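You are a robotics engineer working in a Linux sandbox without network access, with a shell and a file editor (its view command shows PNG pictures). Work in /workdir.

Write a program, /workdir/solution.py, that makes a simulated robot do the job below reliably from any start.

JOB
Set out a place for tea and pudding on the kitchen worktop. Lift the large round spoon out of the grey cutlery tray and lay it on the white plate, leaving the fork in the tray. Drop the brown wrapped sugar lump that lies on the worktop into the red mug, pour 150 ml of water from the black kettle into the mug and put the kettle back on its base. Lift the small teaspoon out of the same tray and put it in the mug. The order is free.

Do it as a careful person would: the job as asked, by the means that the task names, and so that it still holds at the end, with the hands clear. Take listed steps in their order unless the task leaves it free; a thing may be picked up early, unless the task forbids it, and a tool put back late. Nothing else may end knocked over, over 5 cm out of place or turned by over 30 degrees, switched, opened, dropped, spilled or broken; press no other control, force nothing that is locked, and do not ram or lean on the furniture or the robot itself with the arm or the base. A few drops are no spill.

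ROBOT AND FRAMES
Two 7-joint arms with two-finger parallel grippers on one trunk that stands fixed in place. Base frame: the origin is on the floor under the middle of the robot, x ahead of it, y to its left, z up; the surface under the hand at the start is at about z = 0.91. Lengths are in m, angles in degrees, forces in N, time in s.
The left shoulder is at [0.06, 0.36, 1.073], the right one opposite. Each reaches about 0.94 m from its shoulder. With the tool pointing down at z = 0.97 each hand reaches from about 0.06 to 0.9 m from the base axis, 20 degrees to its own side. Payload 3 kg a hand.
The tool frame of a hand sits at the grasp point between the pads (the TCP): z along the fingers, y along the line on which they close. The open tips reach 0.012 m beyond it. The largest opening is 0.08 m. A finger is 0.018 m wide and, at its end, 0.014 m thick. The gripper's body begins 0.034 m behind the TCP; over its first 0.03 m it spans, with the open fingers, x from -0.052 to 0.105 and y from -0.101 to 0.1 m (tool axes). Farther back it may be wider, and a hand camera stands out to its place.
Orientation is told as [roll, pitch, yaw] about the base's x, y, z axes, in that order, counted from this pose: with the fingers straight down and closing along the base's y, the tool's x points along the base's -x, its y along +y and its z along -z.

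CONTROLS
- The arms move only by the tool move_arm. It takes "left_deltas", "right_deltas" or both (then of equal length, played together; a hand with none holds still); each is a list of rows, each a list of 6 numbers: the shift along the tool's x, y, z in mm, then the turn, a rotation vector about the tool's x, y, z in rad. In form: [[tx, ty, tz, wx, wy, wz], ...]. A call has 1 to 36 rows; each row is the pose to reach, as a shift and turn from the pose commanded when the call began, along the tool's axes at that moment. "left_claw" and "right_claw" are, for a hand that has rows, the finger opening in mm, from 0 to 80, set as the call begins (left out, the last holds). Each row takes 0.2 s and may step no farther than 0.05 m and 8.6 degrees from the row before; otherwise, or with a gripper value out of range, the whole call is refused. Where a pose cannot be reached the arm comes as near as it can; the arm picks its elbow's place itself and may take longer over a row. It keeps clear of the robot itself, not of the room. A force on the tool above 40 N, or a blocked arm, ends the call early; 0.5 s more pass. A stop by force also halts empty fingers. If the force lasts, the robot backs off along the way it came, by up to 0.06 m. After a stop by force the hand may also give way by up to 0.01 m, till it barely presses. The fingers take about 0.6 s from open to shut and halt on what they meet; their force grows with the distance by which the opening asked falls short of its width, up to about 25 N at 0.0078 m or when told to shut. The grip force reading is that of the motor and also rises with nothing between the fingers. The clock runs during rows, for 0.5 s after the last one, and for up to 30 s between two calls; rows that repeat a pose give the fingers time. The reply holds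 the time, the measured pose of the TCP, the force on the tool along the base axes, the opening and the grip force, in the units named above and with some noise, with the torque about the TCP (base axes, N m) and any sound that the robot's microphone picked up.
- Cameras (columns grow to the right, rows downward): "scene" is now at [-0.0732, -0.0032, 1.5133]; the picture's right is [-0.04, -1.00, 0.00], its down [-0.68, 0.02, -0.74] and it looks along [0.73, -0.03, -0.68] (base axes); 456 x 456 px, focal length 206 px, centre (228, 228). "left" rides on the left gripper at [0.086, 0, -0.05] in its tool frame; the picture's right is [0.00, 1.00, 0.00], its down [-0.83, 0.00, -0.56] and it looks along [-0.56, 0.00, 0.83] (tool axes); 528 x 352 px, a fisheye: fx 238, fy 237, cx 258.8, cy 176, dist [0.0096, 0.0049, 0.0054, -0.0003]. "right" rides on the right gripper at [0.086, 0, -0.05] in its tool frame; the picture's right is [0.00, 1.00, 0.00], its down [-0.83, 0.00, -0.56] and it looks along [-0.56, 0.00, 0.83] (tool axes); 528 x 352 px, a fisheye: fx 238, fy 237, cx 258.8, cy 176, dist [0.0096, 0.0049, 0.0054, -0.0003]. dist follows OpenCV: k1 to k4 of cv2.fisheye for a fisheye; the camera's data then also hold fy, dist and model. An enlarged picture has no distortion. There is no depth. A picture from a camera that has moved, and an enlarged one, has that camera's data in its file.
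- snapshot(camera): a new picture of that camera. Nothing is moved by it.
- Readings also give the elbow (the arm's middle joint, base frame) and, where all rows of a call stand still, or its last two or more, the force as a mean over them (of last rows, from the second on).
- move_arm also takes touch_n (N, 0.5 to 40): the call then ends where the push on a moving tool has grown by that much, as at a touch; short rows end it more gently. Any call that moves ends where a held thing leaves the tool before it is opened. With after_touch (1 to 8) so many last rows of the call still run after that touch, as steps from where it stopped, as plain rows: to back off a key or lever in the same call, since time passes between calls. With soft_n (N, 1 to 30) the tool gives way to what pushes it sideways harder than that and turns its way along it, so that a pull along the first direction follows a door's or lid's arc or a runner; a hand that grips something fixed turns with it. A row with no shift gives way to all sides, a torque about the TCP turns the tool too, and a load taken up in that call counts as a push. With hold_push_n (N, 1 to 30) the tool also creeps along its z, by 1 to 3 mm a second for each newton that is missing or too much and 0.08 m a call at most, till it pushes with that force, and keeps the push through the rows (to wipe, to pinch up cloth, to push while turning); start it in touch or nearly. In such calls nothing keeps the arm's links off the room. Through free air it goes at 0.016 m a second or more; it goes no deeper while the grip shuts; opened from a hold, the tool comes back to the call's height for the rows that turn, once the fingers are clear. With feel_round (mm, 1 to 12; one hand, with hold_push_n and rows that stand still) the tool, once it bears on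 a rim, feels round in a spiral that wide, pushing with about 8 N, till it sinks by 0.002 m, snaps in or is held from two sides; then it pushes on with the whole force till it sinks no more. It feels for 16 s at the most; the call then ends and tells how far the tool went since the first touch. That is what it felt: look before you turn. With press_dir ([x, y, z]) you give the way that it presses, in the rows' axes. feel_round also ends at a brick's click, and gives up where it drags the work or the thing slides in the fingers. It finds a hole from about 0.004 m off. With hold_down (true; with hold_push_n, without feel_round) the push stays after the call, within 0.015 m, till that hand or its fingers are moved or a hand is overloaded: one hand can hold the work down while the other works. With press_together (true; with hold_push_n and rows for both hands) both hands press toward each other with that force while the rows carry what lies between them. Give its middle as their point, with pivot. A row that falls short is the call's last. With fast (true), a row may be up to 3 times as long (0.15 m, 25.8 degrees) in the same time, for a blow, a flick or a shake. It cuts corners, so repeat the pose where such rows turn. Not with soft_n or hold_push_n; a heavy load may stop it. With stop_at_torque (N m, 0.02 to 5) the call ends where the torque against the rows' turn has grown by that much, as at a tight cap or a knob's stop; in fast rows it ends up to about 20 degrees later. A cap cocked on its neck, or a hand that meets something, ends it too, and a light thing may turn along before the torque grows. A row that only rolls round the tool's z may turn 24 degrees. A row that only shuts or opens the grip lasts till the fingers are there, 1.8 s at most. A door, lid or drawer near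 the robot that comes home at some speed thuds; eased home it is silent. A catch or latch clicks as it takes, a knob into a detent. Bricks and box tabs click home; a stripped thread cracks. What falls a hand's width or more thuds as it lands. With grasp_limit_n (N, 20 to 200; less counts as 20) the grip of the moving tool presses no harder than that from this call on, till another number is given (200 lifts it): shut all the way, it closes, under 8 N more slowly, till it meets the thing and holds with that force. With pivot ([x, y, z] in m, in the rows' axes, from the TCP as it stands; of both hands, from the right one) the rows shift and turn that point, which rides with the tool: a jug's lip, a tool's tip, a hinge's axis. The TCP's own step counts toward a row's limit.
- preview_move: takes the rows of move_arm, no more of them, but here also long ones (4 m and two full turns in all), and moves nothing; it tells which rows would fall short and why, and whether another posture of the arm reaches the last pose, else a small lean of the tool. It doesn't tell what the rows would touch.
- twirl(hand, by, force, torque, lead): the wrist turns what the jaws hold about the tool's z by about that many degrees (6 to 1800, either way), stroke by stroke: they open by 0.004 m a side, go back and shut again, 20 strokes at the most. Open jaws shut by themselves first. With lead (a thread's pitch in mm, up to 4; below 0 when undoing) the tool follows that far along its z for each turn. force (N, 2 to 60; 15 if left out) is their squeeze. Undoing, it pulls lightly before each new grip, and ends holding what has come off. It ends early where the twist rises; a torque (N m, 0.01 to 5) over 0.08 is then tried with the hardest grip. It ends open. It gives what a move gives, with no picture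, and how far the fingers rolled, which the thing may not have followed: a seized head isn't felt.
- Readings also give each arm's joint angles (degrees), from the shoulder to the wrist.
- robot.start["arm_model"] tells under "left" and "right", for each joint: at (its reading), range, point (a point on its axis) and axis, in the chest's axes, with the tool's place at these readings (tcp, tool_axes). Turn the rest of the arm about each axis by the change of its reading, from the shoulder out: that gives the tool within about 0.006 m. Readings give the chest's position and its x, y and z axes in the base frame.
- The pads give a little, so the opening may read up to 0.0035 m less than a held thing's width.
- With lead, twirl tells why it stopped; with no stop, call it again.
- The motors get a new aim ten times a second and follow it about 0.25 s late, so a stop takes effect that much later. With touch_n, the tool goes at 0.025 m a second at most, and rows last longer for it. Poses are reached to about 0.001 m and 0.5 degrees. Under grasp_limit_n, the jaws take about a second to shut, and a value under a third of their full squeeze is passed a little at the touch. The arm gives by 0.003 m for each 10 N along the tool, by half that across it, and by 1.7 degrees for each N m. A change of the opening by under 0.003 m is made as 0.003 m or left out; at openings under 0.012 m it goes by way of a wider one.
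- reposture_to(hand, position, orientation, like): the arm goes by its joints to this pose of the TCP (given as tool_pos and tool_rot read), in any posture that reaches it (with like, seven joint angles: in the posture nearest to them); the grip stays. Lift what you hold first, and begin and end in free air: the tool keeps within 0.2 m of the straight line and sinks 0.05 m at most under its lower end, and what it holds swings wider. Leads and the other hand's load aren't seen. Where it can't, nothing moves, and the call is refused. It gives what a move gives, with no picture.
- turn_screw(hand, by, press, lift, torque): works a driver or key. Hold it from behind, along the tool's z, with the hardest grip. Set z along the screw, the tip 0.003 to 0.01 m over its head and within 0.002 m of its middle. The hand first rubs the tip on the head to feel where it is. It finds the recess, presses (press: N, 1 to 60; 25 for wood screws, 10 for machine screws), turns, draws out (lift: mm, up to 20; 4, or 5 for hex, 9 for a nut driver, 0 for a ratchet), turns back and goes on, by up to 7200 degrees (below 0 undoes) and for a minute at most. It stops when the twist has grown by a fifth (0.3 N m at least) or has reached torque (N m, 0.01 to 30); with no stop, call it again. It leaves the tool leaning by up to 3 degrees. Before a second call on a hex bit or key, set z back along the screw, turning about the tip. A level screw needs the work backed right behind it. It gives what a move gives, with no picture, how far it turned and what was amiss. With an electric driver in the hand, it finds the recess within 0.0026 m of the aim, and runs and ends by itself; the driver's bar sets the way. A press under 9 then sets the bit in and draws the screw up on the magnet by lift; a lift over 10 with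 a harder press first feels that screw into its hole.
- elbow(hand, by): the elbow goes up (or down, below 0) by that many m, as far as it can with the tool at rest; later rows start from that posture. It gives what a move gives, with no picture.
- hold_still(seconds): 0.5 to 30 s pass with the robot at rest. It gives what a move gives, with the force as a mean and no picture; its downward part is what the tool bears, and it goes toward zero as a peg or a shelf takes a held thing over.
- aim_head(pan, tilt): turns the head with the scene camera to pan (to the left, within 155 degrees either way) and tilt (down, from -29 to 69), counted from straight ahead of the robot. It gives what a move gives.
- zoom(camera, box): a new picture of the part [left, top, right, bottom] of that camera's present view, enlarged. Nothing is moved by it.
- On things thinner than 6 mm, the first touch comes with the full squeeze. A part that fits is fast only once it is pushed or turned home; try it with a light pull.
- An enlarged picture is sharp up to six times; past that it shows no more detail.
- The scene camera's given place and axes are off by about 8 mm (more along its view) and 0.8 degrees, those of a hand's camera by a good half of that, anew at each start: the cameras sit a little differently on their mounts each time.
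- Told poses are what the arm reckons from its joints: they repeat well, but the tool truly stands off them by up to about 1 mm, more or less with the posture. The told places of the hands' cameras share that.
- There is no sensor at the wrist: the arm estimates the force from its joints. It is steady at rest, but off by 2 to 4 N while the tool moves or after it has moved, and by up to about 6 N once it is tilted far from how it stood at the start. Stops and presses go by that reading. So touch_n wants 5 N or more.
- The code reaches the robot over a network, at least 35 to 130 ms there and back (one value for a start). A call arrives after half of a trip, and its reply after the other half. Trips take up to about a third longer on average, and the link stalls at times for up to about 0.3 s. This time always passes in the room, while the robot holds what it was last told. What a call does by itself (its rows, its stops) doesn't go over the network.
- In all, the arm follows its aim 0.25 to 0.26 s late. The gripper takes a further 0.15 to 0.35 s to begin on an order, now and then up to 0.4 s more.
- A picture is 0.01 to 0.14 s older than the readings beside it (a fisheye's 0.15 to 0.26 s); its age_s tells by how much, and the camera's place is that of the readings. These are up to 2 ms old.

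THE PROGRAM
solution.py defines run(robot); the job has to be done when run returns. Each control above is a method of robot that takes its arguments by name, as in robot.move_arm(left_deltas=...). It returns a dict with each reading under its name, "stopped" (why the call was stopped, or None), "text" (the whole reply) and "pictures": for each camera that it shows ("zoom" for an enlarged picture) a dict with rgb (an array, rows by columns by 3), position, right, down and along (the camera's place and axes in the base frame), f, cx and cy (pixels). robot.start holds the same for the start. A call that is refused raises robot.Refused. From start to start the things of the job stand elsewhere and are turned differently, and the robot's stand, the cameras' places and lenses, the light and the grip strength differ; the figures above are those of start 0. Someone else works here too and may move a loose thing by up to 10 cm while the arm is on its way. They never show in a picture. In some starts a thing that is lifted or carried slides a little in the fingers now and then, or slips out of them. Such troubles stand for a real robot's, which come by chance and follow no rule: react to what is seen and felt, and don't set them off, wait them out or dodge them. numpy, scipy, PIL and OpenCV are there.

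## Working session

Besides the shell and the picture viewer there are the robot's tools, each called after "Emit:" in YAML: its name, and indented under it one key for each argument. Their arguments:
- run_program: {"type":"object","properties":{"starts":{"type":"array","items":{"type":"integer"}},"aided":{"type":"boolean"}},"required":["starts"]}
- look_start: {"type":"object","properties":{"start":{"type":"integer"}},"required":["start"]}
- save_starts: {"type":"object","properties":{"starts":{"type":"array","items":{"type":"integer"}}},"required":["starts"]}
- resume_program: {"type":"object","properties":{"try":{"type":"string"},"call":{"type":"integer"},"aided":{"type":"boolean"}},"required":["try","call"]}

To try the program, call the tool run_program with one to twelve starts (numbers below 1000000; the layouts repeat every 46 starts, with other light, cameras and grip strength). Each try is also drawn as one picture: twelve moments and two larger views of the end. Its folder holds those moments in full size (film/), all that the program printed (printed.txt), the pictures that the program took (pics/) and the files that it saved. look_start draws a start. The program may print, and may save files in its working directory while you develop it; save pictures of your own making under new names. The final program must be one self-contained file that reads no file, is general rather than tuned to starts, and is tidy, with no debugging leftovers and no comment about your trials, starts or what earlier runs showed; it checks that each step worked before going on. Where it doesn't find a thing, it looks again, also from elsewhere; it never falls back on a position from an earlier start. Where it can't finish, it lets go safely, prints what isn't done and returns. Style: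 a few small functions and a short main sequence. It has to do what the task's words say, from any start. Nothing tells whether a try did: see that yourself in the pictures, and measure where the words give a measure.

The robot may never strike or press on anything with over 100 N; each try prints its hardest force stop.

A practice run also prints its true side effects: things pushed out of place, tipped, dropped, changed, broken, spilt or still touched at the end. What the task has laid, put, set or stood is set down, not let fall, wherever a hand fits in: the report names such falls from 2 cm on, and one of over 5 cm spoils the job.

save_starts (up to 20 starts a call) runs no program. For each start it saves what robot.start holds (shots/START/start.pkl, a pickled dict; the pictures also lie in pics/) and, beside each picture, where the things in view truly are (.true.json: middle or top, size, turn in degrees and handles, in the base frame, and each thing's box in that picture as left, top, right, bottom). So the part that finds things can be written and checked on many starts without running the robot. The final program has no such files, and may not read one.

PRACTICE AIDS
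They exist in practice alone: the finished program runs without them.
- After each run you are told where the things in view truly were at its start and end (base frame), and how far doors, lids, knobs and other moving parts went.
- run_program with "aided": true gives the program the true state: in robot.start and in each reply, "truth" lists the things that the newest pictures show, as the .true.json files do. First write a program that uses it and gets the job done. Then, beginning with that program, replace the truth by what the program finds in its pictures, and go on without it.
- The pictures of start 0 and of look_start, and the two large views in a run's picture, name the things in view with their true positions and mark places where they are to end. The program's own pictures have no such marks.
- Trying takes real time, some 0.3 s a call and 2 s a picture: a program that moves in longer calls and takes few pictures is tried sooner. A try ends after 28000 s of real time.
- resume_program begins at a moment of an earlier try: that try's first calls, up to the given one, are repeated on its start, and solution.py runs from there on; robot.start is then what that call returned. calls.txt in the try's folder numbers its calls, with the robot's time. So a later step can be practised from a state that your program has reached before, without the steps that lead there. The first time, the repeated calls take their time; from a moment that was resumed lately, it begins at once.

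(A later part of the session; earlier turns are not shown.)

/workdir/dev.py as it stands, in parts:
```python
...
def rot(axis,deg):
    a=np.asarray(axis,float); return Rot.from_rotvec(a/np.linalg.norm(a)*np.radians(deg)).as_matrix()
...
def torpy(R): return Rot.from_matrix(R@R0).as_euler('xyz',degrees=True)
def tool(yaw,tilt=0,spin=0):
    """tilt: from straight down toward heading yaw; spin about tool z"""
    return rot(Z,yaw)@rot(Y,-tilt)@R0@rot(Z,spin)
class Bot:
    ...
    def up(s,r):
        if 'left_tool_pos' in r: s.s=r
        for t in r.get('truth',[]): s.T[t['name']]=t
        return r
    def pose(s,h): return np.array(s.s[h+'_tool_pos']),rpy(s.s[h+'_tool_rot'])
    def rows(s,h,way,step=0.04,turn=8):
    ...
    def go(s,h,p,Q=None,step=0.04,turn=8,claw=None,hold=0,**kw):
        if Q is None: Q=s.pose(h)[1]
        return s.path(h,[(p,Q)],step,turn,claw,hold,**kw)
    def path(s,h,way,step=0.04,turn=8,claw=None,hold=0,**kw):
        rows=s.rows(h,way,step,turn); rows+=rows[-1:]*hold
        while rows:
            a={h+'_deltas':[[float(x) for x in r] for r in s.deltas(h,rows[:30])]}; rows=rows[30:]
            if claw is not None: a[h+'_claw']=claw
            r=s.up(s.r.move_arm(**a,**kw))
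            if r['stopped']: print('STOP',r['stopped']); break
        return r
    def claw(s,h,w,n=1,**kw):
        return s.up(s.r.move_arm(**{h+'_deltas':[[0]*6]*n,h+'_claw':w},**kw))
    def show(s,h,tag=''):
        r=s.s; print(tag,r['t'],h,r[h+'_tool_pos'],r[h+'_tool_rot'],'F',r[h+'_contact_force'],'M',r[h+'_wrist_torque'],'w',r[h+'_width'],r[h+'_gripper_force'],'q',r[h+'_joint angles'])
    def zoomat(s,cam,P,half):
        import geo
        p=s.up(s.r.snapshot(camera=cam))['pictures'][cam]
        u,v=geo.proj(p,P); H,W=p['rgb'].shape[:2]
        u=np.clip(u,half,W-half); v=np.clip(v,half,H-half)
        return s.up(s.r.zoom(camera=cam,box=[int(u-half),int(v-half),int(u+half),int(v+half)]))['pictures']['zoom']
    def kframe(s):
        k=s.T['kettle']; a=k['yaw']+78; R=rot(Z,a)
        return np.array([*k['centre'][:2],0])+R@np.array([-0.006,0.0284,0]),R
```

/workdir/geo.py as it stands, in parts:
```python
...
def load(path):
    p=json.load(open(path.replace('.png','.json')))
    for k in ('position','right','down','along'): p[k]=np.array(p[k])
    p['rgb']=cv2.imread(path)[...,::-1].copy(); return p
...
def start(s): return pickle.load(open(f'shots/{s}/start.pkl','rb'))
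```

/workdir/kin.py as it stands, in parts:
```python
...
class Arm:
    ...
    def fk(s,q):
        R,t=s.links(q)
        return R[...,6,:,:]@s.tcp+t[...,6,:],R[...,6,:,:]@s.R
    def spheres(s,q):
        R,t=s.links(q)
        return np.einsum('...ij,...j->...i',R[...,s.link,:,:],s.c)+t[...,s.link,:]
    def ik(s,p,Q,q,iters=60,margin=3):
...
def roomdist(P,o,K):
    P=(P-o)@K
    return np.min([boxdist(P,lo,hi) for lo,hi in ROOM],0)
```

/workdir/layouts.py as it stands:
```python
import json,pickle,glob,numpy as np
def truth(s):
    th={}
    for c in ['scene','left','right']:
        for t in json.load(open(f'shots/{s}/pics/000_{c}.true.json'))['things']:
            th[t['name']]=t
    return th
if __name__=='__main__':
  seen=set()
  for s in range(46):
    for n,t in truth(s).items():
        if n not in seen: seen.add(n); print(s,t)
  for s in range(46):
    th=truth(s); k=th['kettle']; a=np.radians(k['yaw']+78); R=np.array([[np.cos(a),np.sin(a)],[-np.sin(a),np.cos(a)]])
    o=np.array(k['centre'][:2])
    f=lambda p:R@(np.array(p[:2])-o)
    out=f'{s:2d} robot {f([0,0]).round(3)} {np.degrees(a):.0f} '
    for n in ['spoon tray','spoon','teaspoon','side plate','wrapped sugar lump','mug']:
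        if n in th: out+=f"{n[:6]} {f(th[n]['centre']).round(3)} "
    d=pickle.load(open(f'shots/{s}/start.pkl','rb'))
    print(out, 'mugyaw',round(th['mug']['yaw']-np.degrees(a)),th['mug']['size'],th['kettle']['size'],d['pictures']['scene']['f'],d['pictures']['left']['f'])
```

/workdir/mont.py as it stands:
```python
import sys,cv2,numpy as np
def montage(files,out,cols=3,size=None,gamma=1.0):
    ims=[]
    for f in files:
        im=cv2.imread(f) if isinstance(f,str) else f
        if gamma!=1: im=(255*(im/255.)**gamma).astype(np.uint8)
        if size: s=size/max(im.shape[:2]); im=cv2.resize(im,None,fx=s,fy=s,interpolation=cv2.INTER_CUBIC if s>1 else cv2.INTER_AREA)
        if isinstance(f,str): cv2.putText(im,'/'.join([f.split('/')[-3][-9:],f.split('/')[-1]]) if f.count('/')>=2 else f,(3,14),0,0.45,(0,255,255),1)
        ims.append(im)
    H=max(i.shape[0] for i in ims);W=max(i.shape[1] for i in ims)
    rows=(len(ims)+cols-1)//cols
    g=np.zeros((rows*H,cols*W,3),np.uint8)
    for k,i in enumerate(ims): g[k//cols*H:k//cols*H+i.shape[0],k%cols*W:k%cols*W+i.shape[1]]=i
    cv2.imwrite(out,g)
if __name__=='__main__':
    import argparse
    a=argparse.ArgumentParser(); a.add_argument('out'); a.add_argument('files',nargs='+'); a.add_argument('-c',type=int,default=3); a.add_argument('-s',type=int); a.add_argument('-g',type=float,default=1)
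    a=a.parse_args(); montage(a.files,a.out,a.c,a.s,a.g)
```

Emit:
run_program:
  starts: [18]
  aided: true

```text
start 18: the program ran to its end; ended at 43 s after 32 calls; force stops 1, the hardest at 40 N; side effects: none; picture: runs/007_start18/film.png
truly, at the start (base frame, m): spoon middle [0.6, 0.225, 0.917], turned 0.0 degrees; side plate middle [0.632, 0.041, 0.921], turned 77.0 degrees; wrapped sugar lump middle [0.671, -0.308, 0.916], turned -35.0 degrees; mug middle [0.542, -0.175, 0.956], turned -7.0 degrees; kettle middle [0.866, -0.064, 1.03], turned -78.0 degrees; teaspoon middle [0.6, 0.315, 0.917], turned 0.0 degrees; spoon tray middle [0.6, 0.28, 0.925], turned 90.0 degrees; fork middle [0.6, 0.365, 0.917], turned 0.0 degrees; kettle lid middle [0.861, -0.039, 1.136], turned to -0.0 degrees (shut 0.0, open 82.0); kettle switch middle [0.78, -0.107, 0.948], turned to 0.0 degrees (shut 0.0, open 14.0)
truly, at the end (base frame, m): spoon middle [0.6, 0.225, 0.917], turned 0.0 degrees; side plate middle [0.632, 0.041, 0.921], turned 77.0 degrees; wrapped sugar lump middle [0.671, -0.308, 0.916], turned -35.0 degrees; mug middle [0.542, -0.175, 0.956], turned -7.0 degrees; kettle middle [0.877, -0.064, 1.03], turned -65.0 degrees; teaspoon middle [0.6, 0.315, 0.917], turned 0.0 degrees; kettle lid middle [0.866, -0.04, 1.136], turned to -0.0 degrees (shut 0.0, open 82.0); kettle switch middle [0.803, -0.125, 0.948], turned to 0.0 degrees (shut 0.0, open 14.0); kettle base middle [0.86, -0.035, 0.921], turned -78.0 degrees; cutlery drawer middle [0.648, -0.14, 0.797], slid to 0.0 (shut 0.0, open 0.42)
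truly, parts that move: kettle lid turns from 0 (shut) to 82 (open) degrees: -0 at the start, -0 to -0 on the way, -0 at the end; kettle switch turns from 0 (shut) to 14 (open) degrees: 0 at the start, 0 to 0 on the way, 0 at the end; cutlery drawer slides from 0 (shut) to 420 (open) mm: 0 at the start, 0 to 0 on the way, 0 at the end
ked; the commanded pose is now the measured one
 7.7 right [0.6581, -0.1699, 1.2042] [35.1, 27.2, -39.2] F [1.4, -0.3, -0.1] M [-0.15, -0.03, 0.23] w 0.0451 0.1 q [8.6, 4.6, -1.7, 101.2, 45.6, 69.8, 40.1]
shut 10.4 right [0.658, -0.1697, 1.2042] [35.1, 27.2, -39.2] F [1.4, -0.1, -0.3] M [-0.15, -0.04, 0.23] w 0.0 28.6 q [8.6, 4.6, -1.7, 101.2, 45.5, 69.8, 40.1]
STOP stopped in row 4 (right hand): the arm was blocked (hand on something outside); the commanded pose is now the measured one
0.005 12.5 right [0.6523, -0.1649, 1.2027] [36.1, 28.5, -40.8] F [0.7, -1.5, 0.3] M [-0.02, -0.06, 0.18] w 0.0 28.2 q [8.9, 2.9, -1.4, 104.0, 47.4, 67.5, 40.9]
{'name': 'kettle', 'centre': [0.866, -0.064, 1.03], 'size': [0.206, 0.148, 0.208], 'yaw': -78.0, 'tilt': 0, 'foot_top_z': [0.926, 1.134], 'handles': [[0.884, -0.149, 1.049]]}
0.01 25.1 right [0.8839, -0.1476, 1.0839] [-0.2, 70.1, -133.2] F [0.1, -2.9, -1.6] M [-0.07, -0.01, 0.04] w 0.0 28.4 q [9.8, 39.7, 3.1, 75.2, 89.9, 31.6, 74.7]
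{'name': 'kettle', 'centre': [0.877, -0.064, 1.03], 'size': [0.206, 0.148, 0.208], 'yaw': -65.0, 'tilt': 0, 'foot_top_z': [0.926, 1.134], 'handles': [[0.914, -0.142, 1.049]]}
0.02 27.2 right [0.8837, -0.1476, 1.0955] [-0.1, 70.1, -133.1] F [0.4, -2.5, -0.6] M [0.05, 0.03, -0.03] w 0.0 27.9 q [10.0, 39.0, 2.8, 75.0, 88.7, 31.8, 76.3]
{'name': 'kettle', 'centre': [0.877, -0.064, 1.03], 'size': [0.206, 0.148, 0.208], 'yaw': -65.0, 'tilt': 0, 'foot_top_z': [0.926, 1.134], 'handles': [[0.914, -0.142, 1.049]]}
0.04 29.4 right [0.8839, -0.147, 1.1149] [-0.1, 70.1, -133.1] F [0.8, -1.4, -2.3] M [0.03, -0.23, -0.2] w 0.0 27.8 q [10.4, 38.0, 2.3, 74.5, 86.6, 32.0, 79.2]
{'name': 'kettle', 'centre': [0.877, -0.064, 1.03], 'size': [0.206, 0.148, 0.208], 'yaw': -65.0, 'tilt': 0, 'foot_top_z': [0.926, 1.134], 'handles': [[0.914, -0.142, 1.049]]}
0.06 31.9 right [0.8837, -0.148, 1.1353] [-0.1, 70.1, -133.1] F [0.5, -1.6, -1.4] M [-0.01, -0.14, -0.06] w 0.0 28.0 q [10.8, 36.9, 1.6, 74.0, 84.4, 32.4, 82.2]
{'name': 'kettle', 'centre': [0.877, -0.064, 1.03], 'size': [0.206, 0.148, 0.208], 'yaw': -65.0, 'tilt': 0, 'foot_top_z': [0.926, 1.134], 'handles': [[0.914, -0.142, 1.049]]}
 42.7 right [0.8837, -0.1479, 1.1352] [-0.1, 70.1, -133.1] F [0.5, -1.4, -1.4] M [-0.01, -0.15, -0.08] w 0.0 28.0 q [10.8, 36.9, 1.6, 74.0, 84.4, 32.4, 82.2]
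{'name': 'kettle', 'centre': [0.877, -0.064, 1.03], 'size': [0.206, 0.148, 0.208], 'yaw': -65.0, 'tilt': 0, 'foot_top_z': [0.926, 1.134], 'handles': [[0.914, -0.142, 1.049]]}
```

```bash
cd /workdir && head -c 3500 runs/007_start18/printed.txt; head -12 runs/007_start18/calls.txt
```

```text
 2.4 left [0.3001, 0.3996, 1.2493] [-0.2, -0.1, -0.1] F [-0.5, -1.8, -0.4] M [0.0, -0.31, 0.09] w 0.0801 0.0 q [4.8, -56.2, -7.5, 137.2, -6.0, 98.6, -0.4]
[ 40.05239149  32.71208908 -42.15990066  90.11841976 106.48613632
  50.05742413  75.30417653] 5.304091191500683e-05
[ 0.053  0.056  0.061  0.065  0.058  0.047  0.037  0.027  0.018  0.009
  0.    -0.008 -0.015 -0.022 -0.025 -0.022 -0.015 -0.005  0.004 -0.001
 -0.005 -0.006 -0.006 -0.005 -0.005 -0.006 -0.005 -0.005 -0.004 -0.002]
[[ 0.527 -0.254  1.266]
 [ 0.557 -0.226  1.249]
 [ 0.588 -0.202  1.235]
 [ 0.623 -0.184  1.222]
 [ 0.659 -0.171  1.21 ]
 [ 0.696 -0.165  1.196]
 [ 0.732 -0.165  1.182]
 [ 0.766 -0.169  1.166]
 [ 0.797 -0.177  1.151]
 [ 0.824 -0.188  1.137]]
t: 4.4
left_tool_pos: [0.2994, 0.3998, 1.2498]
left_tool_rot: [0.0, 0.0, 0.0]
left_contact_force: [-0.9, 0.3, -0.6]
left_wrist_torque: [-0.03, -0.25, 0.04]
left_width: 0.0801
left_gripper_force: 0.0
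left_joint angles: [4.7, -56.1, -7.4, 137.1, -6.2, 98.8, -0.4]
left_elbow: [-0.155, 0.388, 1.317]
right_tool_pos: [0.6454, -0.1764, 1.2143]
right_tool_rot: [32.3, 22.1, -33.5]
right_contact_force: [0.0, -0.3, 2.0]
right_wrist_torque: [-0.23, 0.05, 0.05]
right_width: 0.0801
right_gripper_force: 0.1
right_joint angles: [8.7, 3.7, -1.8, 99.3, 39.7, 73.9, 36.6]
right_elbow: [0.1619, -0.3471, 1.3831]
the right wrist leant on something, up to 60 N
chest position: [-0.0001, -0.0004, 1.0731]
chest axes: [[1.0, 0.0, 0.0005], [0.0, 1.0, 0.0004], [-0.0005, -0.0004, 1.0]]
head pan, tilt: [-0.1, 43.0]
stops so far: 1, the hardest at 40 N
stopped (right hand): the force on the tool passed its limit at 40 N (the readings are from after the stop); the commanded pose is now the measured one
STOP stopped in row 2 (right hand): the arm was blocked (hand on something outside); the commanded pose is now the measured one
 6.1 right [0.6377, -0.1716, 1.2151] [33.5, 23.0, -34.4] F [2.0, -1.7, 0.9] M [-0.14, 0.03, 0.12] w 0.0451 0.0 q [8.9, 1.8, -1.5, 102.0, 41.3, 72.3, 37.1]
STOP stopped in row 4 (right hand): the arm was blocked; the commanded pose is now the measured one
 7.7 right [0.6581, -0.1699, 1.2042] [35.1, 27.2, -39.2] F [1.4, -0.3, -0.1] M [-0.15, -0.03, 0.23] w 0.0451 0.1 q [8.6, 4.6, -1.7, 101.2, 45.6, 69.8, 40.1]
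shut 10.4 right [0.658, -0.1697, 1.2042] [35.1, 27.2, -39.2] F [1.4, -0.1, -0.3] M [-0.15, -0.04, 0.23] w 0.0 28.6 q [8.6, 4.6, -1.7, 101.2, 45.5, 69.8, 40.1]
STOP stopped in row 4 (right hand): the arm was blocked (hand on something outside); the commanded pose is now the measured one
0.005 12.5 right [0.6523, -0.1649, 1.2027] [36.1, 28.5, -40.8] F [0.7, -1.5, 0.3] M [-0.02, -0.06, 0.18] w 0.0 28.2 q [8.9, 2.9, -1.4, 104.0, 47.4, 67.5, 40.9]
{'name': 'kettle', 'centre': [0.866, -0.064, 1.03], 'size': [0.206, 0.148, 0.208], 'yaw': -78.0, 'tilt': 0, 'foot_top_z': [0.926, 1.134], 'handles': [[0.884, -0.149, 1.049]]}
0.01 25.1 right [0.8839, -0.1476, 1.0839] [-0.2, 70.1, -133.2] F [0.1, -2.9, -1.6] M [-0.07, -0.01, 0.04] w 0.0 28.4 q [9.8, 39.7, 3.1, 75.2, 89.9, 31.6, 74.7]
{'name': 'kettle', 'centre': [0.877, -0.064, 1.03], 'size': [0.206, 0.148, 0.208], 'yaw': -65.0, 'tilt': 0, 'foot_top_z': [0.926, 1.134], 'handles': [[0.914, -0.142, 1.049]]}
0.02 27.2 right [0.8837, -0.1476, 1.0955] [-0.1, 70.1, -133.1] F [0.4, -2.5, -0.6] M [0.05, 0.03, -0.03] w 0.0 27.9 q [10.0, 39.0, 2.8, 75.0, 88.7, 31.8, 76.3]
{'name': 'kettle', 'centre': [0.877, -0.064, 1.03], 'size': [0.206, 0.148, 0.208], 'yaw': -65.0, 'tilt': 0, 'foot_top_z': [0.926, 1.11 2.4 s move_arm
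2 4.4 s reposture_to
3 6.1 s move_arm
4 6.3 s snapshot
5 6.4 s zoom
6 7.7 s move_arm
7 7.8 s snapshot
8 8.0 s zoom
9 8.1 s snapshot
10 8.2 s zoom
11 10.4 s move_arm
12 12.5 s move_arm
```

```bash
cd /workdir && cat > solution.py <<'E'
import sys; sys.path.insert(0,'/workdir')
from dev import *
from kin import *
def run(robot):
    b=Bot(robot); o,K=b.kframe()
    k=lambda *p:o+K@np.array(p)
    A=Arm(robot.start,'right'); h='right'
    b.go('left',[0.25,0.55,1.25],tool(0))
    rng=np.random.default_rng(1); log=[]
    def Q(): return np.array(b.s['right_joint angles'])
    def step(p,T,tag='move'):
        q0=Q(); rows=b.rows(h,[(p,T)]); r=b.go(h,p,T)
        log.append(dict(tag=tag,q0=q0,rows=rows,q1=Q(),stopped=r['stopped'],text=r['text'],end=b.pose(h)))
    step([0.45,-0.2,1.15],tool(0))
    for by in (-0.08,):
        r=b.up(robot.elbow(hand=h,by=by)); b.show(h,'elbow'); print(r['text'][-200:])
        for i in range(3): step(*b.pose(h),'still'); b.show(h,'still')
        for i in range(3):
            step([0.45,-0.2,1.25],tool(0)); step([0.45,-0.2,1.15],tool(0)); b.show(h,'updown')
    n=0
    while n<70:
        p0,T0=b.pose(h)
        p=p0+rng.normal(0,.08,3); T=Rot.from_rotvec(rng.normal(0,.5,3)).as_matrix()@T0
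        if not(0.3<p[0]<0.75 and -.35<p[1]<.1 and 1.08<p[2]<1.35) or T[2,2]>0.1 or T[0,2]<-0.3: continue
        q=Q(); ok=True
        for pp,TT in b.rows(h,[(p,T)]):
            q,e=A.ik(pp,TT,q); C=A.spheres(q)
            if e>1e-3 or (roomdist(C,o,K)-A.r).min()<.05 or (C[:,2]-A.r).min()<1.03 or (np.linalg.norm(C-k(0,0,1.05),axis=1)-A.r).min()<.18: ok=False;break
        if not ok: continue
        step(p,T); n+=1
    pickle.dump((robot.start,log),open('/workdir/mine/iklog.pkl','wb'))
    p0,T0=b.pose(h)
    for like in ([40,10,-40,100,0,90,0],[-40,10,40,100,0,90,0],[10,10,0,100,0,90,0],[0,10,0,100,0,90,-180]):
        q,e=A.ik(np.array([0.45,-0.15,1.15]),tool(0,0,0 if like[6]==0 else 180),like); print(q.round(1))
        try:
            r=b.up(robot.reposture_to(hand=h,position=[0.45,-0.15,1.15],orientation=[0,0,0 if like[6]==0 else 180],like=list(q))); b.show(h,'repost')
        except robot.Refused as e: print(e)
E
```

```text
(no output)
```

Emit:
run_program:
  starts: [7]
  aided: true

```text
start 7: the program ran to its end; ended at 157 s after 86 calls; force stops 0; side effects: none; picture: runs/008_start7/film.png
truly, at the start (base frame, m): spoon middle [0.65, 0.275, 0.917], turned 0.0 degrees; side plate middle [0.595, 0.065, 0.921], turned 85.0 degrees; wrapped sugar lump middle [0.807, -0.28, 0.916], turned -115.0 degrees; mug middle [0.646, -0.203, 0.956], turned -167.0 degrees; kettle middle [0.916, -0.014, 1.03], turned -78.0 degrees; teaspoon middle [0.65, 0.365, 0.917], turned 0.0 degrees; spoon tray middle [0.65, 0.33, 0.925], turned 90.0 degrees; fork middle [0.65, 0.415, 0.917], turned 0.0 degrees
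truly, at the end (base frame, m): spoon middle [0.65, 0.275, 0.917], turned 0.0 degrees; side plate middle [0.595, 0.065, 0.921], turned 85.0 degrees; wrapped sugar lump middle [0.807, -0.28, 0.916], turned -115.0 degrees; mug middle [0.646, -0.203, 0.956], turned -167.0 degrees; kettle middle [0.916, -0.014, 1.03], turned -78.0 degrees; teaspoon middle [0.65, 0.365, 0.917], turned 0.0 degrees; cutlery drawer middle [0.698, -0.09, 0.797], slid to 0.0 (shut 0.0, open 0.42); kettle switch middle [0.83, -0.057, 0.948], turned to 0.0 degrees (shut 0.0, open 14.0)
truly, parts that move: cutlery drawer slides from 0 (shut) to 420 (open) mm: 0 at the start, 0 to 0 on the way, 0 at the end; kettle switch turns from 0 (shut) to 14 (open) degrees: 0 at the start, 0 to 0 on the way, 0 at the end; kettle lid turns from 0 (shut) to 82 (open) degrees: -0 at the start, -0 to -0 on the way, -0 at the end; portion drawer slides from 0 (shut) to 420 (open) mm: 0 at the start, 0 to 0 on the way, 0 at the end
elbow 6.2 right [0.4497, -0.1995, 1.1501] [0.0, 0.0, 0.0] F [-0.4, -0.4, -0.3] M [0.13, -0.11, 0.04] w 0.0801 0.1 q [-49.6, -50.0, 53.4, 129.5, 38.0, 86.9, -11.2]
9.5, 38.0, 86.9, -11.2]
right_elbow: [-0.0261, -0.1569, 1.314]
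chest position: [-0.0, 0.0002, 1.0732]
chest axes: [[1.0, 0.0, 0.0], [0.0, 1.0, -0.0002], [0.0, 0.0002, 1.0]]
head pan, tilt: [1.9, 37.0]
still 7.0 right [0.4496, -0.1998, 1.1501] [0.0, 0.0, -0.1] F [-0.8, -0.4, -0.2] M [0.15, -0.17, 0.01] w 0.0801 0.1 q [-49.5, -49.9, 53.3, 129.5, 38.0, 86.8, -11.2]
still 7.8 right [0.4496, -0.1998, 1.1502] [0.0, 0.0, -0.1] F [-0.8, -0.4, 0.0] M [0.16, -0.15, 0.01] w 0.0801 0.1 q [-49.5, -49.9, 53.3, 129.5, 38.0, 86.8, -11.2]
still 8.6 right [0.4496, -0.1998, 1.1502] [0.0, 0.0, -0.1] F [-0.7, -0.6, -0.1] M [0.18, -0.15, 0.02] w 0.0801 0.0 q [-49.5, -49.9, 53.3, 129.5, 38.0, 86.8, -11.2]
updown 10.9 right [0.4502, -0.1993, 1.1498] [0.1, 0.2, 0.0] F [-0.7, -1.3, 1.0] M [0.22, 0.04, 0.15] w 0.0801 0.1 q [-50.2, -50.3, 53.7, 129.3, 38.4, 87.1, -11.5]
updown 13.2 right [0.4497, -0.2007, 1.1498] [0.1, 0.0, 0.3] F [-0.1, -0.9, 0.4] M [0.35, -0.04, 0.18] w 0.0801 0.1 q [-50.0, -50.4, 53.4, 129.6, 38.4, 87.0, -12.0]
updown 15.5 right [0.4504, -0.1996, 1.1493] [0.1, 0.2, 0.0] F [-1.4, 0.3, 0.3] M [0.15, -0.09, 0.19] w 0.0801 0.0 q [-50.4, -50.4, 53.8, 129.3, 38.5, 87.3, -11.7]
[ 56.4 -23.2 -24.4 128.8  -9.8  72.7  36.7]
repost 146.8 right [0.45, -0.1496, 1.1496] [0.1, 0.2, -0.1] F [-1.4, 0.2, -0.2] M [0.03, -0.18, 0.08] w 0.0801 0.1 q [55.5, -23.0, -23.7, 128.8, -9.2, 72.7, 36.3]
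[-30.5 -34.   48.3 127.7  25.3  77.7   6.7]
repost 149.9 right [0.4503, -0.1499, 1.1497] [-0.1, -0.2, 0.1] F [-1.7, -0.7, 1.7] M [0.17, -0.37, 0.22] w 0.0801 0.1 q [-27.8, -32.5, 46.5, 128.0, 23.5, 76.8, 8.0]
[ 18.  -21.2   9.  129.    3.4  72.   25.4]
repost 152.0 right [0.4503, -0.15, 1.1494] [0.0, -0.1, -0.1] F [-0.7, -0.3, 0.0] M [0.09, -0.02, 0.12] w 0.0801 0.1 q [17.8, -21.2, 9.2, 129.0, 3.4, 71.9, 25.5]
[  12.3  -21.6   14.   128.9    5.3   72.2 -156.3]
repost 157.0 right [0.4502, -0.15, 1.1497] [-0.2, -0.2, 179.8] F [-1.4, -0.6, 0.6] M [0.05, -0.14, 0.08] w 0.0801 0.0 q [14.1, -21.4, 12.3, 128.9, 5.0, 72.2, -155.8]
```

```bash
cd /workdir && python3 - <<'E'
import pickle,numpy as np
from kin import *
np.set_printoptions(suppress=True,linewidth=200,precision=1)
st,log=pickle.load(open('mine/iklog.pkl','rb')); A=Arm(st,'right')
for L in log[10:]:
    q=L['q0']
    for p,T in L['rows']: q,e=A.ik(p,T,q)
    print(L['q1'],'err',(L['q1']-q).round(1),len(L['rows']),L['stopped'] or '', (1000*(A.fk(L['q1'])[0]-L['end'][0])).round(1))
import geo
print(geo.start(18)['right_joint angles'])
E
```

```text
[-40.1 -50.2  46.7 129.3  41.8  93.  -21.2] err [ 0.  -0.1 -0.  -0.  -0.1  0.   0.1] 3  [-0.3  0.   0.3]
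[-31.  -60.6  36.3 148.7  56.   93.2 -20.3] err [ 0.1 -0.3 -0.2  0.3  0.2 -0.1 -0.2] 3  [-0.4 -0.3  0.2]
[-35.7 -65.   28.6 155.8  53.4  93.4 -16.7] err [-0.1  0.  -0.1  0.   0.   0.2  0. ] 2  [ 0.1 -0.2  0.1]
[-48.1 -53.1  50.9 128.3  40.9 103.   15. ] err [-0.2 -0.   0.3 -0.3 -0.2  0.   0.1] 5  [0.2 0.2 0.3]
[-51.4 -64.4  41.5 136.9  50.4  76.7   8.2] err [-0.3 -0.  -0.  -0.2  0.1  0.4 -0. ] 5  [-0.1 -0.2  0.5]
[-57.2 -80.5  61.6 136.   37.9  74.8  21.7] err [ 0.1 -0.5 -0.   0.3  0.4 -0.3 -0.1] 5  [-0.1 -0.3  0.4]
[-66.8 -69.8  73.6 122.5  39.3  74.2  13.1] err [-0.3 -0.3  0.  -0.5 -0.1  0.8  0. ] 3  [ 0.2 -0.1  0.4]
[-72.2 -76.8  63.1 107.5  42.2  91.7  61.6] err [ 0.4  0.4  0.2  0.3 -0.4 -0.5  0.2] 7  [-0.4  0.9 -0.3]
[-83.7 -70.9  76.5 105.6  59.2  65.9  39.5] err [-0.  -0.7 -0.4 -0.1  0.8  0.6 -0.3] 4  [0.  0.6 0.6]
[-75.5 -67.2  88.8 123.  118.7  30.8 -10.2] err [ 0.1 -1.6 -0.6  0.3  0.9  1.2  0.2] 5  [-0.1  0.3  0.6]
[-86.  -39.3  83.3 106.   66.3  84.4  32.4] err [-0.6 -0.7 -0.  -0.5  0.2  0.9 -0.1] 8  [0.3 0.3 0.3]
[-74.3 -38.3  73.7 116.6  67.8  84.8  24.6] err [-0.1 -0.6 -0.3  0.4  1.3  0.1 -0.4] 2  [-0.3 -0.6  0.1]
[-77.7 -55.1  74.2 118.5  66.3  72.3  51. ] err [ 0.1  0.4  0.1 -0.1 -0.7 -0.3  0.2] 5  [-0.1 -0.1 -0.1]
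[-63.5 -78.8  60.4 139.7  69.   69.4 104.1] err [-0.3 -0.4 -0.1 -0.   0.4  0.5 -0.1] 8  [-0.  -0.4 -0.4]
[-86.5 -80.7  68.3 107.1  39.6  78.6 102.6] err [ 0.   0.4  0.2 -0.3 -0.3  0.1 -0.1] 6  [-0.   0.6  0.3]
[-80.7 -77.4  79.  111.9  53.8  53.7  79.1] err [ 0.2 -0.5 -0.2  0.2  0.4 -0.2  0.1] 5  [-0.1  0.2  0.1]
[-63.3 -44.8  75.  127.4  90.4  48.6  40.9] err [-0.4 -1.1 -0.2  0.1  1.   1.3 -0.3] 7  [0.1 0.6 0. ]
[-44.9 -45.2  61.  143.  103.2  50.8  68.5] err [-0.2 -0.3 -0.1 -0.1 -0.6  0.3  0.8] 6  [ 0.3 -0.1  0.7]
[-40.4 -53.1  54.6 126.4  60.1  78.8 110.2] err [-0.9 -1.2  0.3 -0.2  0.7  0.9 -0.4] 5  [ 0.3 -0.   0.7]
[-36.4 -51.   51.8 133.9  73.5  78.5 118. ] err [ 8.3  9.3 -1.9  0.2 -6.7 -9.6  2. ] 3  [-0.1 -0.1  0.2]
[-45.  -58.2  60.8 132.3  74.6  58.9 109.5] err [ 0.2  0.3 -0.1  0.1 -0.  -0.5 -0.1] 4  [-0.1  0.7  0.7]
[-71.5 -51.5  84.1 111.2  83.   50.8 116. ] err [-0.1 -0.4 -0.2 -0.2  0.1  0.7  0. ] 4  [ 0.  -0.1  0.5]
[-85.6 -75.3  93.   88.9  87.9  23.7 108.2] err [-0.1 -0.4 -0.3 -0.1  0.1  0.1  0.5] 6  [ 0.1  0.  -1. ]
[-107.3  -38.1  110.3   95.2  116.7   70.6   86.5] err [ 0.2  0.  -0.1  0.3  0.5 -0.1 -0.4] 9  [ 0.9 -1.3  0.2]
[-83.4 -47.1  99.6  97.7 132.7  37.   59.7] err [ 0.3 -1.3 -1.3  0.4  0.5  1.6  0.9] 5  [ 0.3 -0.1  0.5]
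[-83.3 -43.8 105.1 111.6 145.5  59.5  41.7] err [ 0.   0.2  0.1 -0.   0.4 -0.6 -0.4] 3  [ 0.4 -0.2 -0.1]
[-59.4 -13.9  83.8 124.7 131.5  55.1  72.6] err [-0.9 -1.2  0.5 -0.2 -0.4  0.6  1.5] 6  [-0.2  0.8  0.6]
[-61.8 -33.   76.9 130.1 153.5  41.8  52.3] err [-0.2 -1.1  0.1  0.3  0.1  0.4  0.9] 5  [-0.2  0.6 -0.2]
[-43.4 -19.4  63.7 138.1 130.4  70.7  75.3] err [-0.2 -0.6  0.3  0.1  0.5  0.   0.6] 6  [-0.1 -0.3  0.2]
[-23.1 -25.1  77.  120.3 141.8  -8.4 108.7] err [-0.5  0.1 -0.4 -1.2  6.6 -0.2 -7.3] 7  [-0.5  0.4  0.4]
[110.7 -29.7 -38.1 123.1 142.6 -18.7  89.1] err [-0.9  0.3  0.2 -0.2  2.2  0.3 -2.3] 5  [-0.2  0.4  0.1]
[111.5 -45.8 -36.8 135.8 125.2 -24.9  61.9] err [-0.2  0.2 -0.1 -0.4  1.1 -0.  -1.3] 5  [-0.  -0.2  0.5]
[ 88.9 -19.6 -25.  129.9 118.8 -11.9  72.4] err [ 3.3 -0.6 -2.8 -0.1 -0.6 -0.8 -0.3] 3  [-0.7  0.2  0.2]
[ 55.9   4.3 -17.9 107.8 163.1   8.   36.1] err [-14.5  -0.6  14.5  -0.2   2.1  -0.3  -3.2] 6  [ 0.1 -0.4  0.2]
[118.7  43.9 -89.3  94.6 150.1 -27.2  95. ] err [  0.7  -2.6   3.4   1.4 -10.9  -0.7   9.7] 6  [ 0.4 -0.7  0.2]
[127.   41.8 -97.6 112.1 160.2   2.3 106. ] err [-0.2  0.2  0.1 -0.2 -0.1 -0.4  0.4] 4  [-0.1  0.   0.3]
[124.1  16.9 -83.5 112.8 152.2  -9.5 104.7] err [-0.1 -0.3  0.2 -0.  -0.2 -0.1 -0.3] 3  [-0.5  0.1 -0. ]
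[ 138.8   55.6 -102.9  134.4  149.8   13.9   84.3] err [ 0.4 -1.1 -0.4  0.   0.7 -0.4 -1.7] 7  [-0.3 -0.2 -0. ]
[ 156.3   46.7 -124.1  157.3  136.7   68.7   89.5] err [-4.7  4.7  4.2  0.8  1.9  4.1  3.5] 7  [ 0.2 -0.6 -0.4]
[ 153.7   43.7 -121.4  158.5  147.7   70.7   81.2] err [-0.2  0.2  0.1 -0.2 -0.4 -0.1  0.4] 2  [-0.4  0.6  0.3]
[ 134.2   37.5 -133.6  111.1   71.1  102.4  109.5] err [-4.5  2.9  1.5  0.1  2.8  3.1 -1. ] 8  [ 0.1 -0.  -0.5]
[ 89.2  47.2 -90.3  54.6  21.1 130.1 105.3] err [-0.4  2.6 -3.8 -0.6  3.4  1.1 -2.3] 10  [-0.4  0.3 -0. ]
[ 126.7   32.3 -113.6   91.8   28.7   83.3   73. ] err [-0.9  1.1 -0.  -0.1  1.3  0.3 -0.8] 7  [-0.2  0.2 -0.2]
[ 145.7   32.7 -118.2  124.    73.1   49.    29.1] err [-9.5  7.7  5.2 -0.5  7.5  7.2 -2.8] 5  [-0.2  0.2 -0.3]
[ 143.9   50.  -131.3  146.1  110.6  102.2  -42.6] err [-17.1  11.6  10.5   0.8   8.3  14.4   3.2] 9  [-0.1 -0.1  0.4]
[ 146.1   47.1 -126.6  156.2  136.5   87.2  -41.2] err [-0.4  0.5  0.3  0.  -0.   0.3  0.7] 4  [-0.1 -0.1  0.3]
[ 127.7   38.9 -115.3  124.    73.4   44.1   81.8] err [-1.1  1.3  0.3 -0.2  0.7  1.3  0. ] 12  [-0.1  0.1 -0. ]
[ 150.1   58.5 -114.   139.2   76.2   41.7   93.6] err [ 0.1 -0.2  0.1  0.1  0.3 -0.4 -0. ] 5  [ 0.6 -0.1  0.1]
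[ 149.6   48.8 -123.2  138.4   91.2   85.2   54.1] err [-11.4  10.8   5.4  -0.1   6.6  12.   -0.4] 7  [-0.1  0.3 -0.1]
[ 136.2   78.9 -116.5  127.2   43.2   79.5   60.3] err [-0.2 -0.1 -0.  -0.2  0.2  0.3 -0.5] 10  [-0.1 -0.4  0.1]
[ 132.4   64.9 -133.4  136.9   45.3   94.4   61.1] err [-0.2  0.6  0.   0.1  0.3  0.2 -0.1] 5  [ 0.1 -0.2  0.3]
[ 130.8   77.1 -129.2  130.2   38.4   76.1   53.7] err [-0.1 -0.1  0.1 -0.3 -0.4  0.1  0.1] 5  [ 0.  -0.1  0.2]
[ 140.6   67.9 -124.4  143.7   52.2   85.1   54.5] err [ 0.5  0.  -0.1  0.4  0.1 -0.5  0.1] 5  [0.  0.2 0.6]
[ 133.    51.2 -121.3  132.3   37.6   98.8   41.2] err [-0.4  0.2  0.  -0.3  0.1  0.5 -0.3] 4  [0.3 0.3 0.4]
[ 119.2   50.3 -104.6  113.2   49.9   93.3   68.7] err [ 0.1 -0.6  0.3 -0.1 -0.3 -0.3  0.3] 4  [-0.3  0.1  0.5]
[107.4  40.6 -99.7  88.6  20.6 104.   34.7] err [ 0.2 -0.7  0.3  0.1 -0.7 -0.1  0.2] 6  [-0.1 -0.6 -0.2]
[ 124.5   49.4 -103.7  101.8   33.5   92.3   47.7] err [-0.4  0.9 -0.2 -0.2  0.7  0.5 -0.2] 4  [-0.2 -0.1 -0.1]
[115.5  26.6 -88.6 110.3  41.   84.2   7.7] err [-0.3 -0.6  0.5 -0.1 -0.3 -0.1  0. ] 7  [-0.8  0.2 -0.1]
[116.8 -11.1 -96.2 105.   30.1  76.1 -31.7] err [-1.2  1.2  0.7  0.3  1.1  0.2 -0.7] 7  [ 0.2 -0.4 -0.1]
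[ 136.    63.5 -119.3  143.3   75.    66.2   11.3] err [  92.8   90.2 -106.1   -6.8   80.9   39.1  -52.3] 10  [-0.2 -0.4  0. ]
[ 110.9   58.8 -101.2  105.3   56.2   94.8   68.5] err [ 0.6  0.  -0.3  0.5 -0.2 -0.2 -0.3] 7  [-0.4 -0.3  0.2]
[104.4  49.  -98.2 112.8  68.6  80.7  36.8] err [-0.  -0.1  0.1 -0.   0.2  0.1 -0.1] 4  [ 0.3 -0.8  0.4]
[ 120.5   43.1 -119.3  122.3   74.    94.3   51.5] err [-0.4  0.9  0.  -0.   0.3  0.4  0.2] 4  [-0.5  0.2  0.1]
[ 128.6   45.  -127.8  129.6   77.7  102.6   59.8] err [-0.5  0.1  0.1 -0.2  0.1  0.5 -0. ] 2  [-0.2 -0.4  0.3]
[ 113.8   44.  -109.   118.8   81.2   81.3   35.2] err [-0.3  0.4 -0.1 -0.   0.3  0.8 -0.3] 4  [0.2 0.4 0.3]
[  97.9   68.1 -109.6   75.6   36.3   95.1   52.2] err [ 0.1 -0.4  0.4  0.  -0.4 -0.2  0.4] 9  [ 0.   0.2 -0. ]
[ 118.2   41.9 -113.9   89.6   49.9  115.8   36.4] err [-0.3  0.5 -0.1 -0.2  0.2  0.3 -0.1] 8  [0.1 0.4 0.6]
[ 130.5   36.1 -128.7  108.5   46.9  109.3  -11.1] err [-0.3  0.4 -0.   0.3  0.8  0.1 -0.7] 5  [-0.1  0.1  0.4]
[ 129.1   41.7 -127.1  121.9   50.7   74.   -41.3] err [-0.3 -0.4  0.  -0.5 -0.5  0.6 -0. ] 5  [0.2 0.2 0.4]
[ 125.7   63.2 -124.7  129.6   36.2   75.2  -27.1] err [-0.4  0.6  0.2 -0.1  0.   0.2  0.2] 5  [-0.1  0.1  0.3]
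[6.0, -13.9, 5.8, 105.2, 1.4, 88.6, 11.6]
```

```bash
cd /workdir && cat >> kin.py <<'E'
def cyldist(P,c,r,top):
    a=np.hypot(P[...,0]-c[0],P[...,1]-c[1])-r; b=P[...,2]-top
    return np.hypot(np.maximum(a,0),np.maximum(b,0))+np.minimum(np.maximum(a,b),0)
def plan(A,q0,q1,dist,want=.03,seed=0):
    rng=np.random.default_rng(seed); t=np.linspace(0,1,21)[:,None]
    def clear(q): return (dist(A.spheres(q))-A.r).min(-1)
    q0=np.array(q0,float); q1=np.array(q1,float)
    need=np.minimum(want,np.r_[clear(q0)-.002+.3*t[:,0]*.5,np.ones(21)]); need=np.minimum(need,np.r_[np.ones(21),clear(q1)-.002+.3*t[::-1,0]*.5])
    def cost(v):
        q=np.concatenate([q0+(v[:,None]-q0)*t,v[:,None]+(q1-v[:,None])*t],1)
        bad=np.maximum(need-clear(q),0)
        return bad.max(1)*100+bad.mean(1)*100+(np.linalg.norm(v-q0,axis=1)+np.linalg.norm(v-q1,axis=1))/1000,bad.max(1)
    v=(q0+q1)/2; c,bad=cost(v[None]); c,bad=c[0],bad[0]
    if bad==0: return [q1]
    for sd in (40,30,20,10,5,3):
        V=np.clip(v+rng.normal(0,sd,(100,7)),A.lo+8,A.hi-8); C,B=cost(V); i=C.argmin()
        if C[i]<c: v,c,bad=V[i],C[i],B[i]
    print('via',v.round(),bad)
    assert bad<.01
    return [v,q1]
E
cat >> dev.py <<'E'
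def travel(b,A,q1,dist):
    from kin import plan
    for q in plan(A,b.s[A.hand+'_joint angles'],q1,dist):
        p,Q=A.fk(q)
        r=b.up(b.r.reposture_to(hand=A.hand,position=[float(x) for x in p],orientation=[float(x) for x in torpy(Q)],like=[float(x) for x in q]))
        b.show(A.hand,'travel '+str(q.round()))
        assert not r['stopped'],r['stopped']
def world(b):
    from kin import roomdist,cyldist
    o,K=b.kframe(); m=b.T['mug']; c=np.array(m['centre'])-.0195*rot(Z,m['yaw'])@X
    return lambda P:np.min([roomdist(P,o,K),cyldist(P,o,.075,1.17),cyldist(P,o+K@rot(Z,-78)@X*.11,.02,1.135),cyldist(P,c,.04,1.002),cyldist(P,m['handles'][0],.015,.995)],0)
E
cat > solution.py <<'E'
import sys; sys.path.insert(0,'/workdir')
from dev import *
from kin import *
def run(robot):
    b=Bot(robot); o,K=b.kframe()
    k=lambda *p:o+K@np.array(p)
    A=Arm(robot.start,'right'); hd=rot(Z,-78)@X
    b.go('left',[0.3,0.4,1.25],tool(0)); b.show('left')
    phi,pitch=55,20
    Q=K@tool(102-phi,90-pitch,180); p=k(*(hd*.1145+[0,0,1.075]))
    pre=p-0.07*Q[:,2]+[0,0,0.0]
    q,e=A.ik(pre,Q,[30,30,-40,110,115,70,70]); print(q,e)
    travel(b,A,q,world(b))
    b.go('right',p-0.05*Q[:,2],Q,claw=45,hold=3); b.show('right')
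    b.zoomat('right',p,110)
    b.go('right',p,Q,step=.01); b.show('right')
    b.zoomat('right',p,110)
    b.claw('right',0,5); b.show('right','shut')
    for dz in (.005,.01,.02,.04,.06):
        b.go('right',p+[0,0,dz],Q,step=.005,hold=3); b.show('right',dz)
        b.zoomat('scene',k(0,-0.03,1.03),45); print(b.T['kettle'])
    b.up(robot.hold_still(seconds=10)); b.show('right')
    b.zoomat('scene',k(0,-0.03,1.03),45); print(b.T['kettle'])
    b.zoomat('right',p,110)
E
```

```text
(no output)
```

Emit:
run_program:
  starts: [18]
  aided: true

```text
start 18: the program ran to its end; ended at 36 s after 30 calls; force stops 0; side effects: kettle is still touched; picture: runs/009_start18/film.png
truly, at the start (base frame, m): spoon middle [0.6, 0.225, 0.917], turned 0.0 degrees; side plate middle [0.632, 0.041, 0.921], turned 77.0 degrees; wrapped sugar lump middle [0.671, -0.308, 0.916], turned -35.0 degrees; mug middle [0.542, -0.175, 0.956], turned -7.0 degrees; kettle middle [0.866, -0.064, 1.03], turned -78.0 degrees; teaspoon middle [0.6, 0.315, 0.917], turned 0.0 degrees; spoon tray middle [0.6, 0.28, 0.925], turned 90.0 degrees; fork middle [0.6, 0.365, 0.917], turned 0.0 degrees; kettle lid middle [0.861, -0.039, 1.136], turned to -0.0 degrees (shut 0.0, open 82.0); kettle switch middle [0.78, -0.107, 0.948], turned to 0.0 degrees (shut 0.0, open 14.0)
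truly, at the end (base frame, m): spoon middle [0.6, 0.225, 0.917], turned 0.0 degrees; side plate middle [0.632, 0.041, 0.921], turned 77.0 degrees; wrapped sugar lump middle [0.671, -0.308, 0.916], turned -35.0 degrees; mug middle [0.542, -0.175, 0.956], turned -7.0 degrees; kettle middle [0.85, -0.082, 1.072], turned -69.0 degrees; teaspoon middle [0.6, 0.315, 0.917], turned 0.0 degrees; kettle lid middle [0.857, -0.028, 1.166], turned to -0.0 degrees (shut 0.0, open 82.0); kettle switch middle [0.76, -0.156, 1.022], turned to -0.0 degrees (shut 0.0, open 14.0); kettle base middle [0.86, -0.035, 0.921], turned -78.0 degrees; cutlery drawer middle [0.648, -0.14, 0.797], slid to 0.0 (shut 0.0, open 0.42)
truly, parts that move: kettle lid turns from 0 (shut) to 82 (open) degrees: -0 at the start, -0 to -0 on the way, -0 at the end; kettle switch turns from 0 (shut) to 14 (open) degrees: 0 at the start, 0 to 0 on the way, -0 at the end; cutlery drawer slides from 0 (shut) to 420 (open) mm: 0 at the start, 0 to 0 on the way, 0 at the end
-0.4, 69.9, -133.6] F [-0.1, -1.1, -0.4] M [0.05, -0.19, -0.07] w 0.0451 0.0 q [38.1, 37.4, -39.4, 87.3, 110.1, 49.2, 73.3]
 11.4 right [0.8834, -0.1477, 1.0747] [0.5, 70.1, -132.8] F [-1.9, -2.5, 1.1] M [-0.17, -0.09, 0.01] w 0.0451 0.1 q [36.0, 45.5, -37.0, 76.6, 111.7, 46.6, 76.5]
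shut 13.7 right [0.8833, -0.1474, 1.0749] [2.0, 70.2, -130.9] F [-1.8, -0.1, 0.7] M [-0.32, -0.37, 0.1] w 0.0234 36.0 q [35.9, 45.5, -37.0, 76.6, 111.7, 47.0, 75.8]
0.005 15.3 right [0.8854, -0.1476, 1.0781] [2.6, 69.4, -131.0] F [1.3, -2.1, -10.1] M [-0.69, -0.56, -0.02] w 0.0234 35.8 q [36.2, 45.6, -37.3, 76.0, 110.6, 45.9, 77.2]
{'name': 'kettle', 'centre': [0.868, -0.065, 1.032], 'size': [0.206, 0.148, 0.208], 'yaw': -78.0, 'tilt': 1, 'foot_top_z': [0.925, 1.139], 'handles': [[0.887, -0.15, 1.052]]}
0.01 17.1 right [0.8835, -0.148, 1.085] [1.0, 70.2, -132.0] F [2.0, -1.9, -11.3] M [-0.61, -0.65, 0.07] w 0.0238 36.6 q [35.9, 44.8, -37.1, 76.4, 110.6, 46.8, 77.2]
{'name': 'kettle', 'centre': [0.86, -0.069, 1.037], 'size': [0.206, 0.148, 0.208], 'yaw': -74.0, 'tilt': 5, 'foot_top_z': [0.923, 1.15], 'handles': [[0.884, -0.151, 1.059]]}
0.02 19.2 right [0.8834, -0.1482, 1.0976] [-3.4, 70.2, -136.3] F [0.8, -2.2, -8.5] M [-0.74, -0.61, -0.07] w 0.0241 35.8 q [35.7, 44.0, -37.1, 76.0, 109.1, 47.1, 80.1]
{'name': 'kettle', 'centre': [0.851, -0.075, 1.045], 'size': [0.206, 0.148, 0.208], 'yaw': -70.0, 'tilt': 12, 'foot_top_z': [0.92, 1.17], 'handles': [[0.883, -0.154, 1.072]]}
0.04 21.4 right [0.8845, -0.1478, 1.1141] [-2.3, 70.2, -134.7] F [-0.4, -1.7, -13.5] M [-0.7, -0.72, 0.15] w 0.0252 35.8 q [37.6, 44.4, -40.7, 75.1, 109.0, 48.9, 82.2]
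{'name': 'kettle', 'centre': [0.849, -0.082, 1.053], 'size': [0.206, 0.148, 0.208], 'yaw': -68.0, 'tilt': 18, 'foot_top_z': [0.915, 1.19], 'handles': [[0.884, -0.156, 1.088]]}
0.06 24.6 right [0.883, -0.1471, 1.1354] [0.2, 69.7, -132.8] F [-0.1, -2.6, -14.0] M [-0.64, -0.52, 0.07] w 0.0255 36.3 q [38.3, 43.0, -41.4, 74.7, 106.5, 47.8, 84.2]
{'name': 'kettle', 'centre': [0.85, -0.082, 1.072], 'size': [0.206, 0.148, 0.208], 'yaw': -69.0, 'tilt': 19, 'foot_top_z': [0.933, 1.211], 'handles': [[0.883, -0.156, 1.11]]}
 35.4 right [0.8829, -0.1472, 1.1354] [0.2, 69.7, -132.8] F [-0.1, -2.6, -13.9] M [-0.65, -0.5, 0.06] w 0.0255 36.5 q [38.3, 43.0, -41.4, 74.7, 106.5, 47.8, 84.2]
{'name': 'kettle', 'centre': [0.85, -0.082, 1.072], 'size': [0.206, 0.148, 0.208], 'yaw': -69.0, 'tilt': 19, 'foot_top_z': [0.933, 1.211], 'handles': [[0.883, -0.156, 1.11]]}
```

```bash
cd /workdir && head -c 1000 runs/009_start18/printed.txt; python3 mont.py mine/m.png runs/009_start18/pics/0*_zoom.png -g 0.6 -c 3 -s 456
```

```text
 3.1 left [0.3003, 0.3996, 1.2496] [-0.1, 0.1, 0.0] F [-0.6, -0.9, -0.4] M [-0.04, -0.34, 0.04] w 0.0801 0.1 q [4.8, -56.0, -7.4, 137.0, -6.1, 98.8, -0.3]
[ 39.39331705  34.54025139 -41.25100999  91.14639827 109.60464977
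  50.54187275  71.90656776] 2.913381817584966e-05
via [ 34. -15.   2. 128.  58.  36.  46.] 0.0
travel [ 34. -15.   2. 128.  58.  36.  46.] 5.7 right [0.498, 0.013, 1.2188] [47.9, 25.9, -37.9] F [0.4, -2.8, 1.0] M [-0.09, -0.12, 0.24] w 0.0801 0.0 q [32.5, -15.5, 3.6, 128.2, 58.5, 35.7, 46.1]
travel [ 39.  35. -41.  91. 110.  51.  72.] 7.9 right [0.8393, -0.1959, 1.0984] [-0.4, 70.1, -133.2] F [-0.2, -0.9, 0.0] M [-0.25, -0.07, -0.16] w 0.0801 0.1 q [38.7, 34.4, -40.5, 90.9, 109.3, 50.6, 71.9]
 9.4 right [0.8516, -0.1818, 1.0924] [-0.4, 69.9, -133.6] F [-0.1, -1.1, -0.4] M [0.05, -0.19, -0.07] w 0.0451 0.0 q [38.1, 37.4, -39.4, 87.3, 110.1, 49.2, 73.3]
 11.4 right [0.8834, -0.1477, 1.0747] [0.5, 70.1, -132.8] F [-1.9, -2.5, 1.1] M [-0.17, -0.09, 0.01] w 0.0451 0.1 q [36
```

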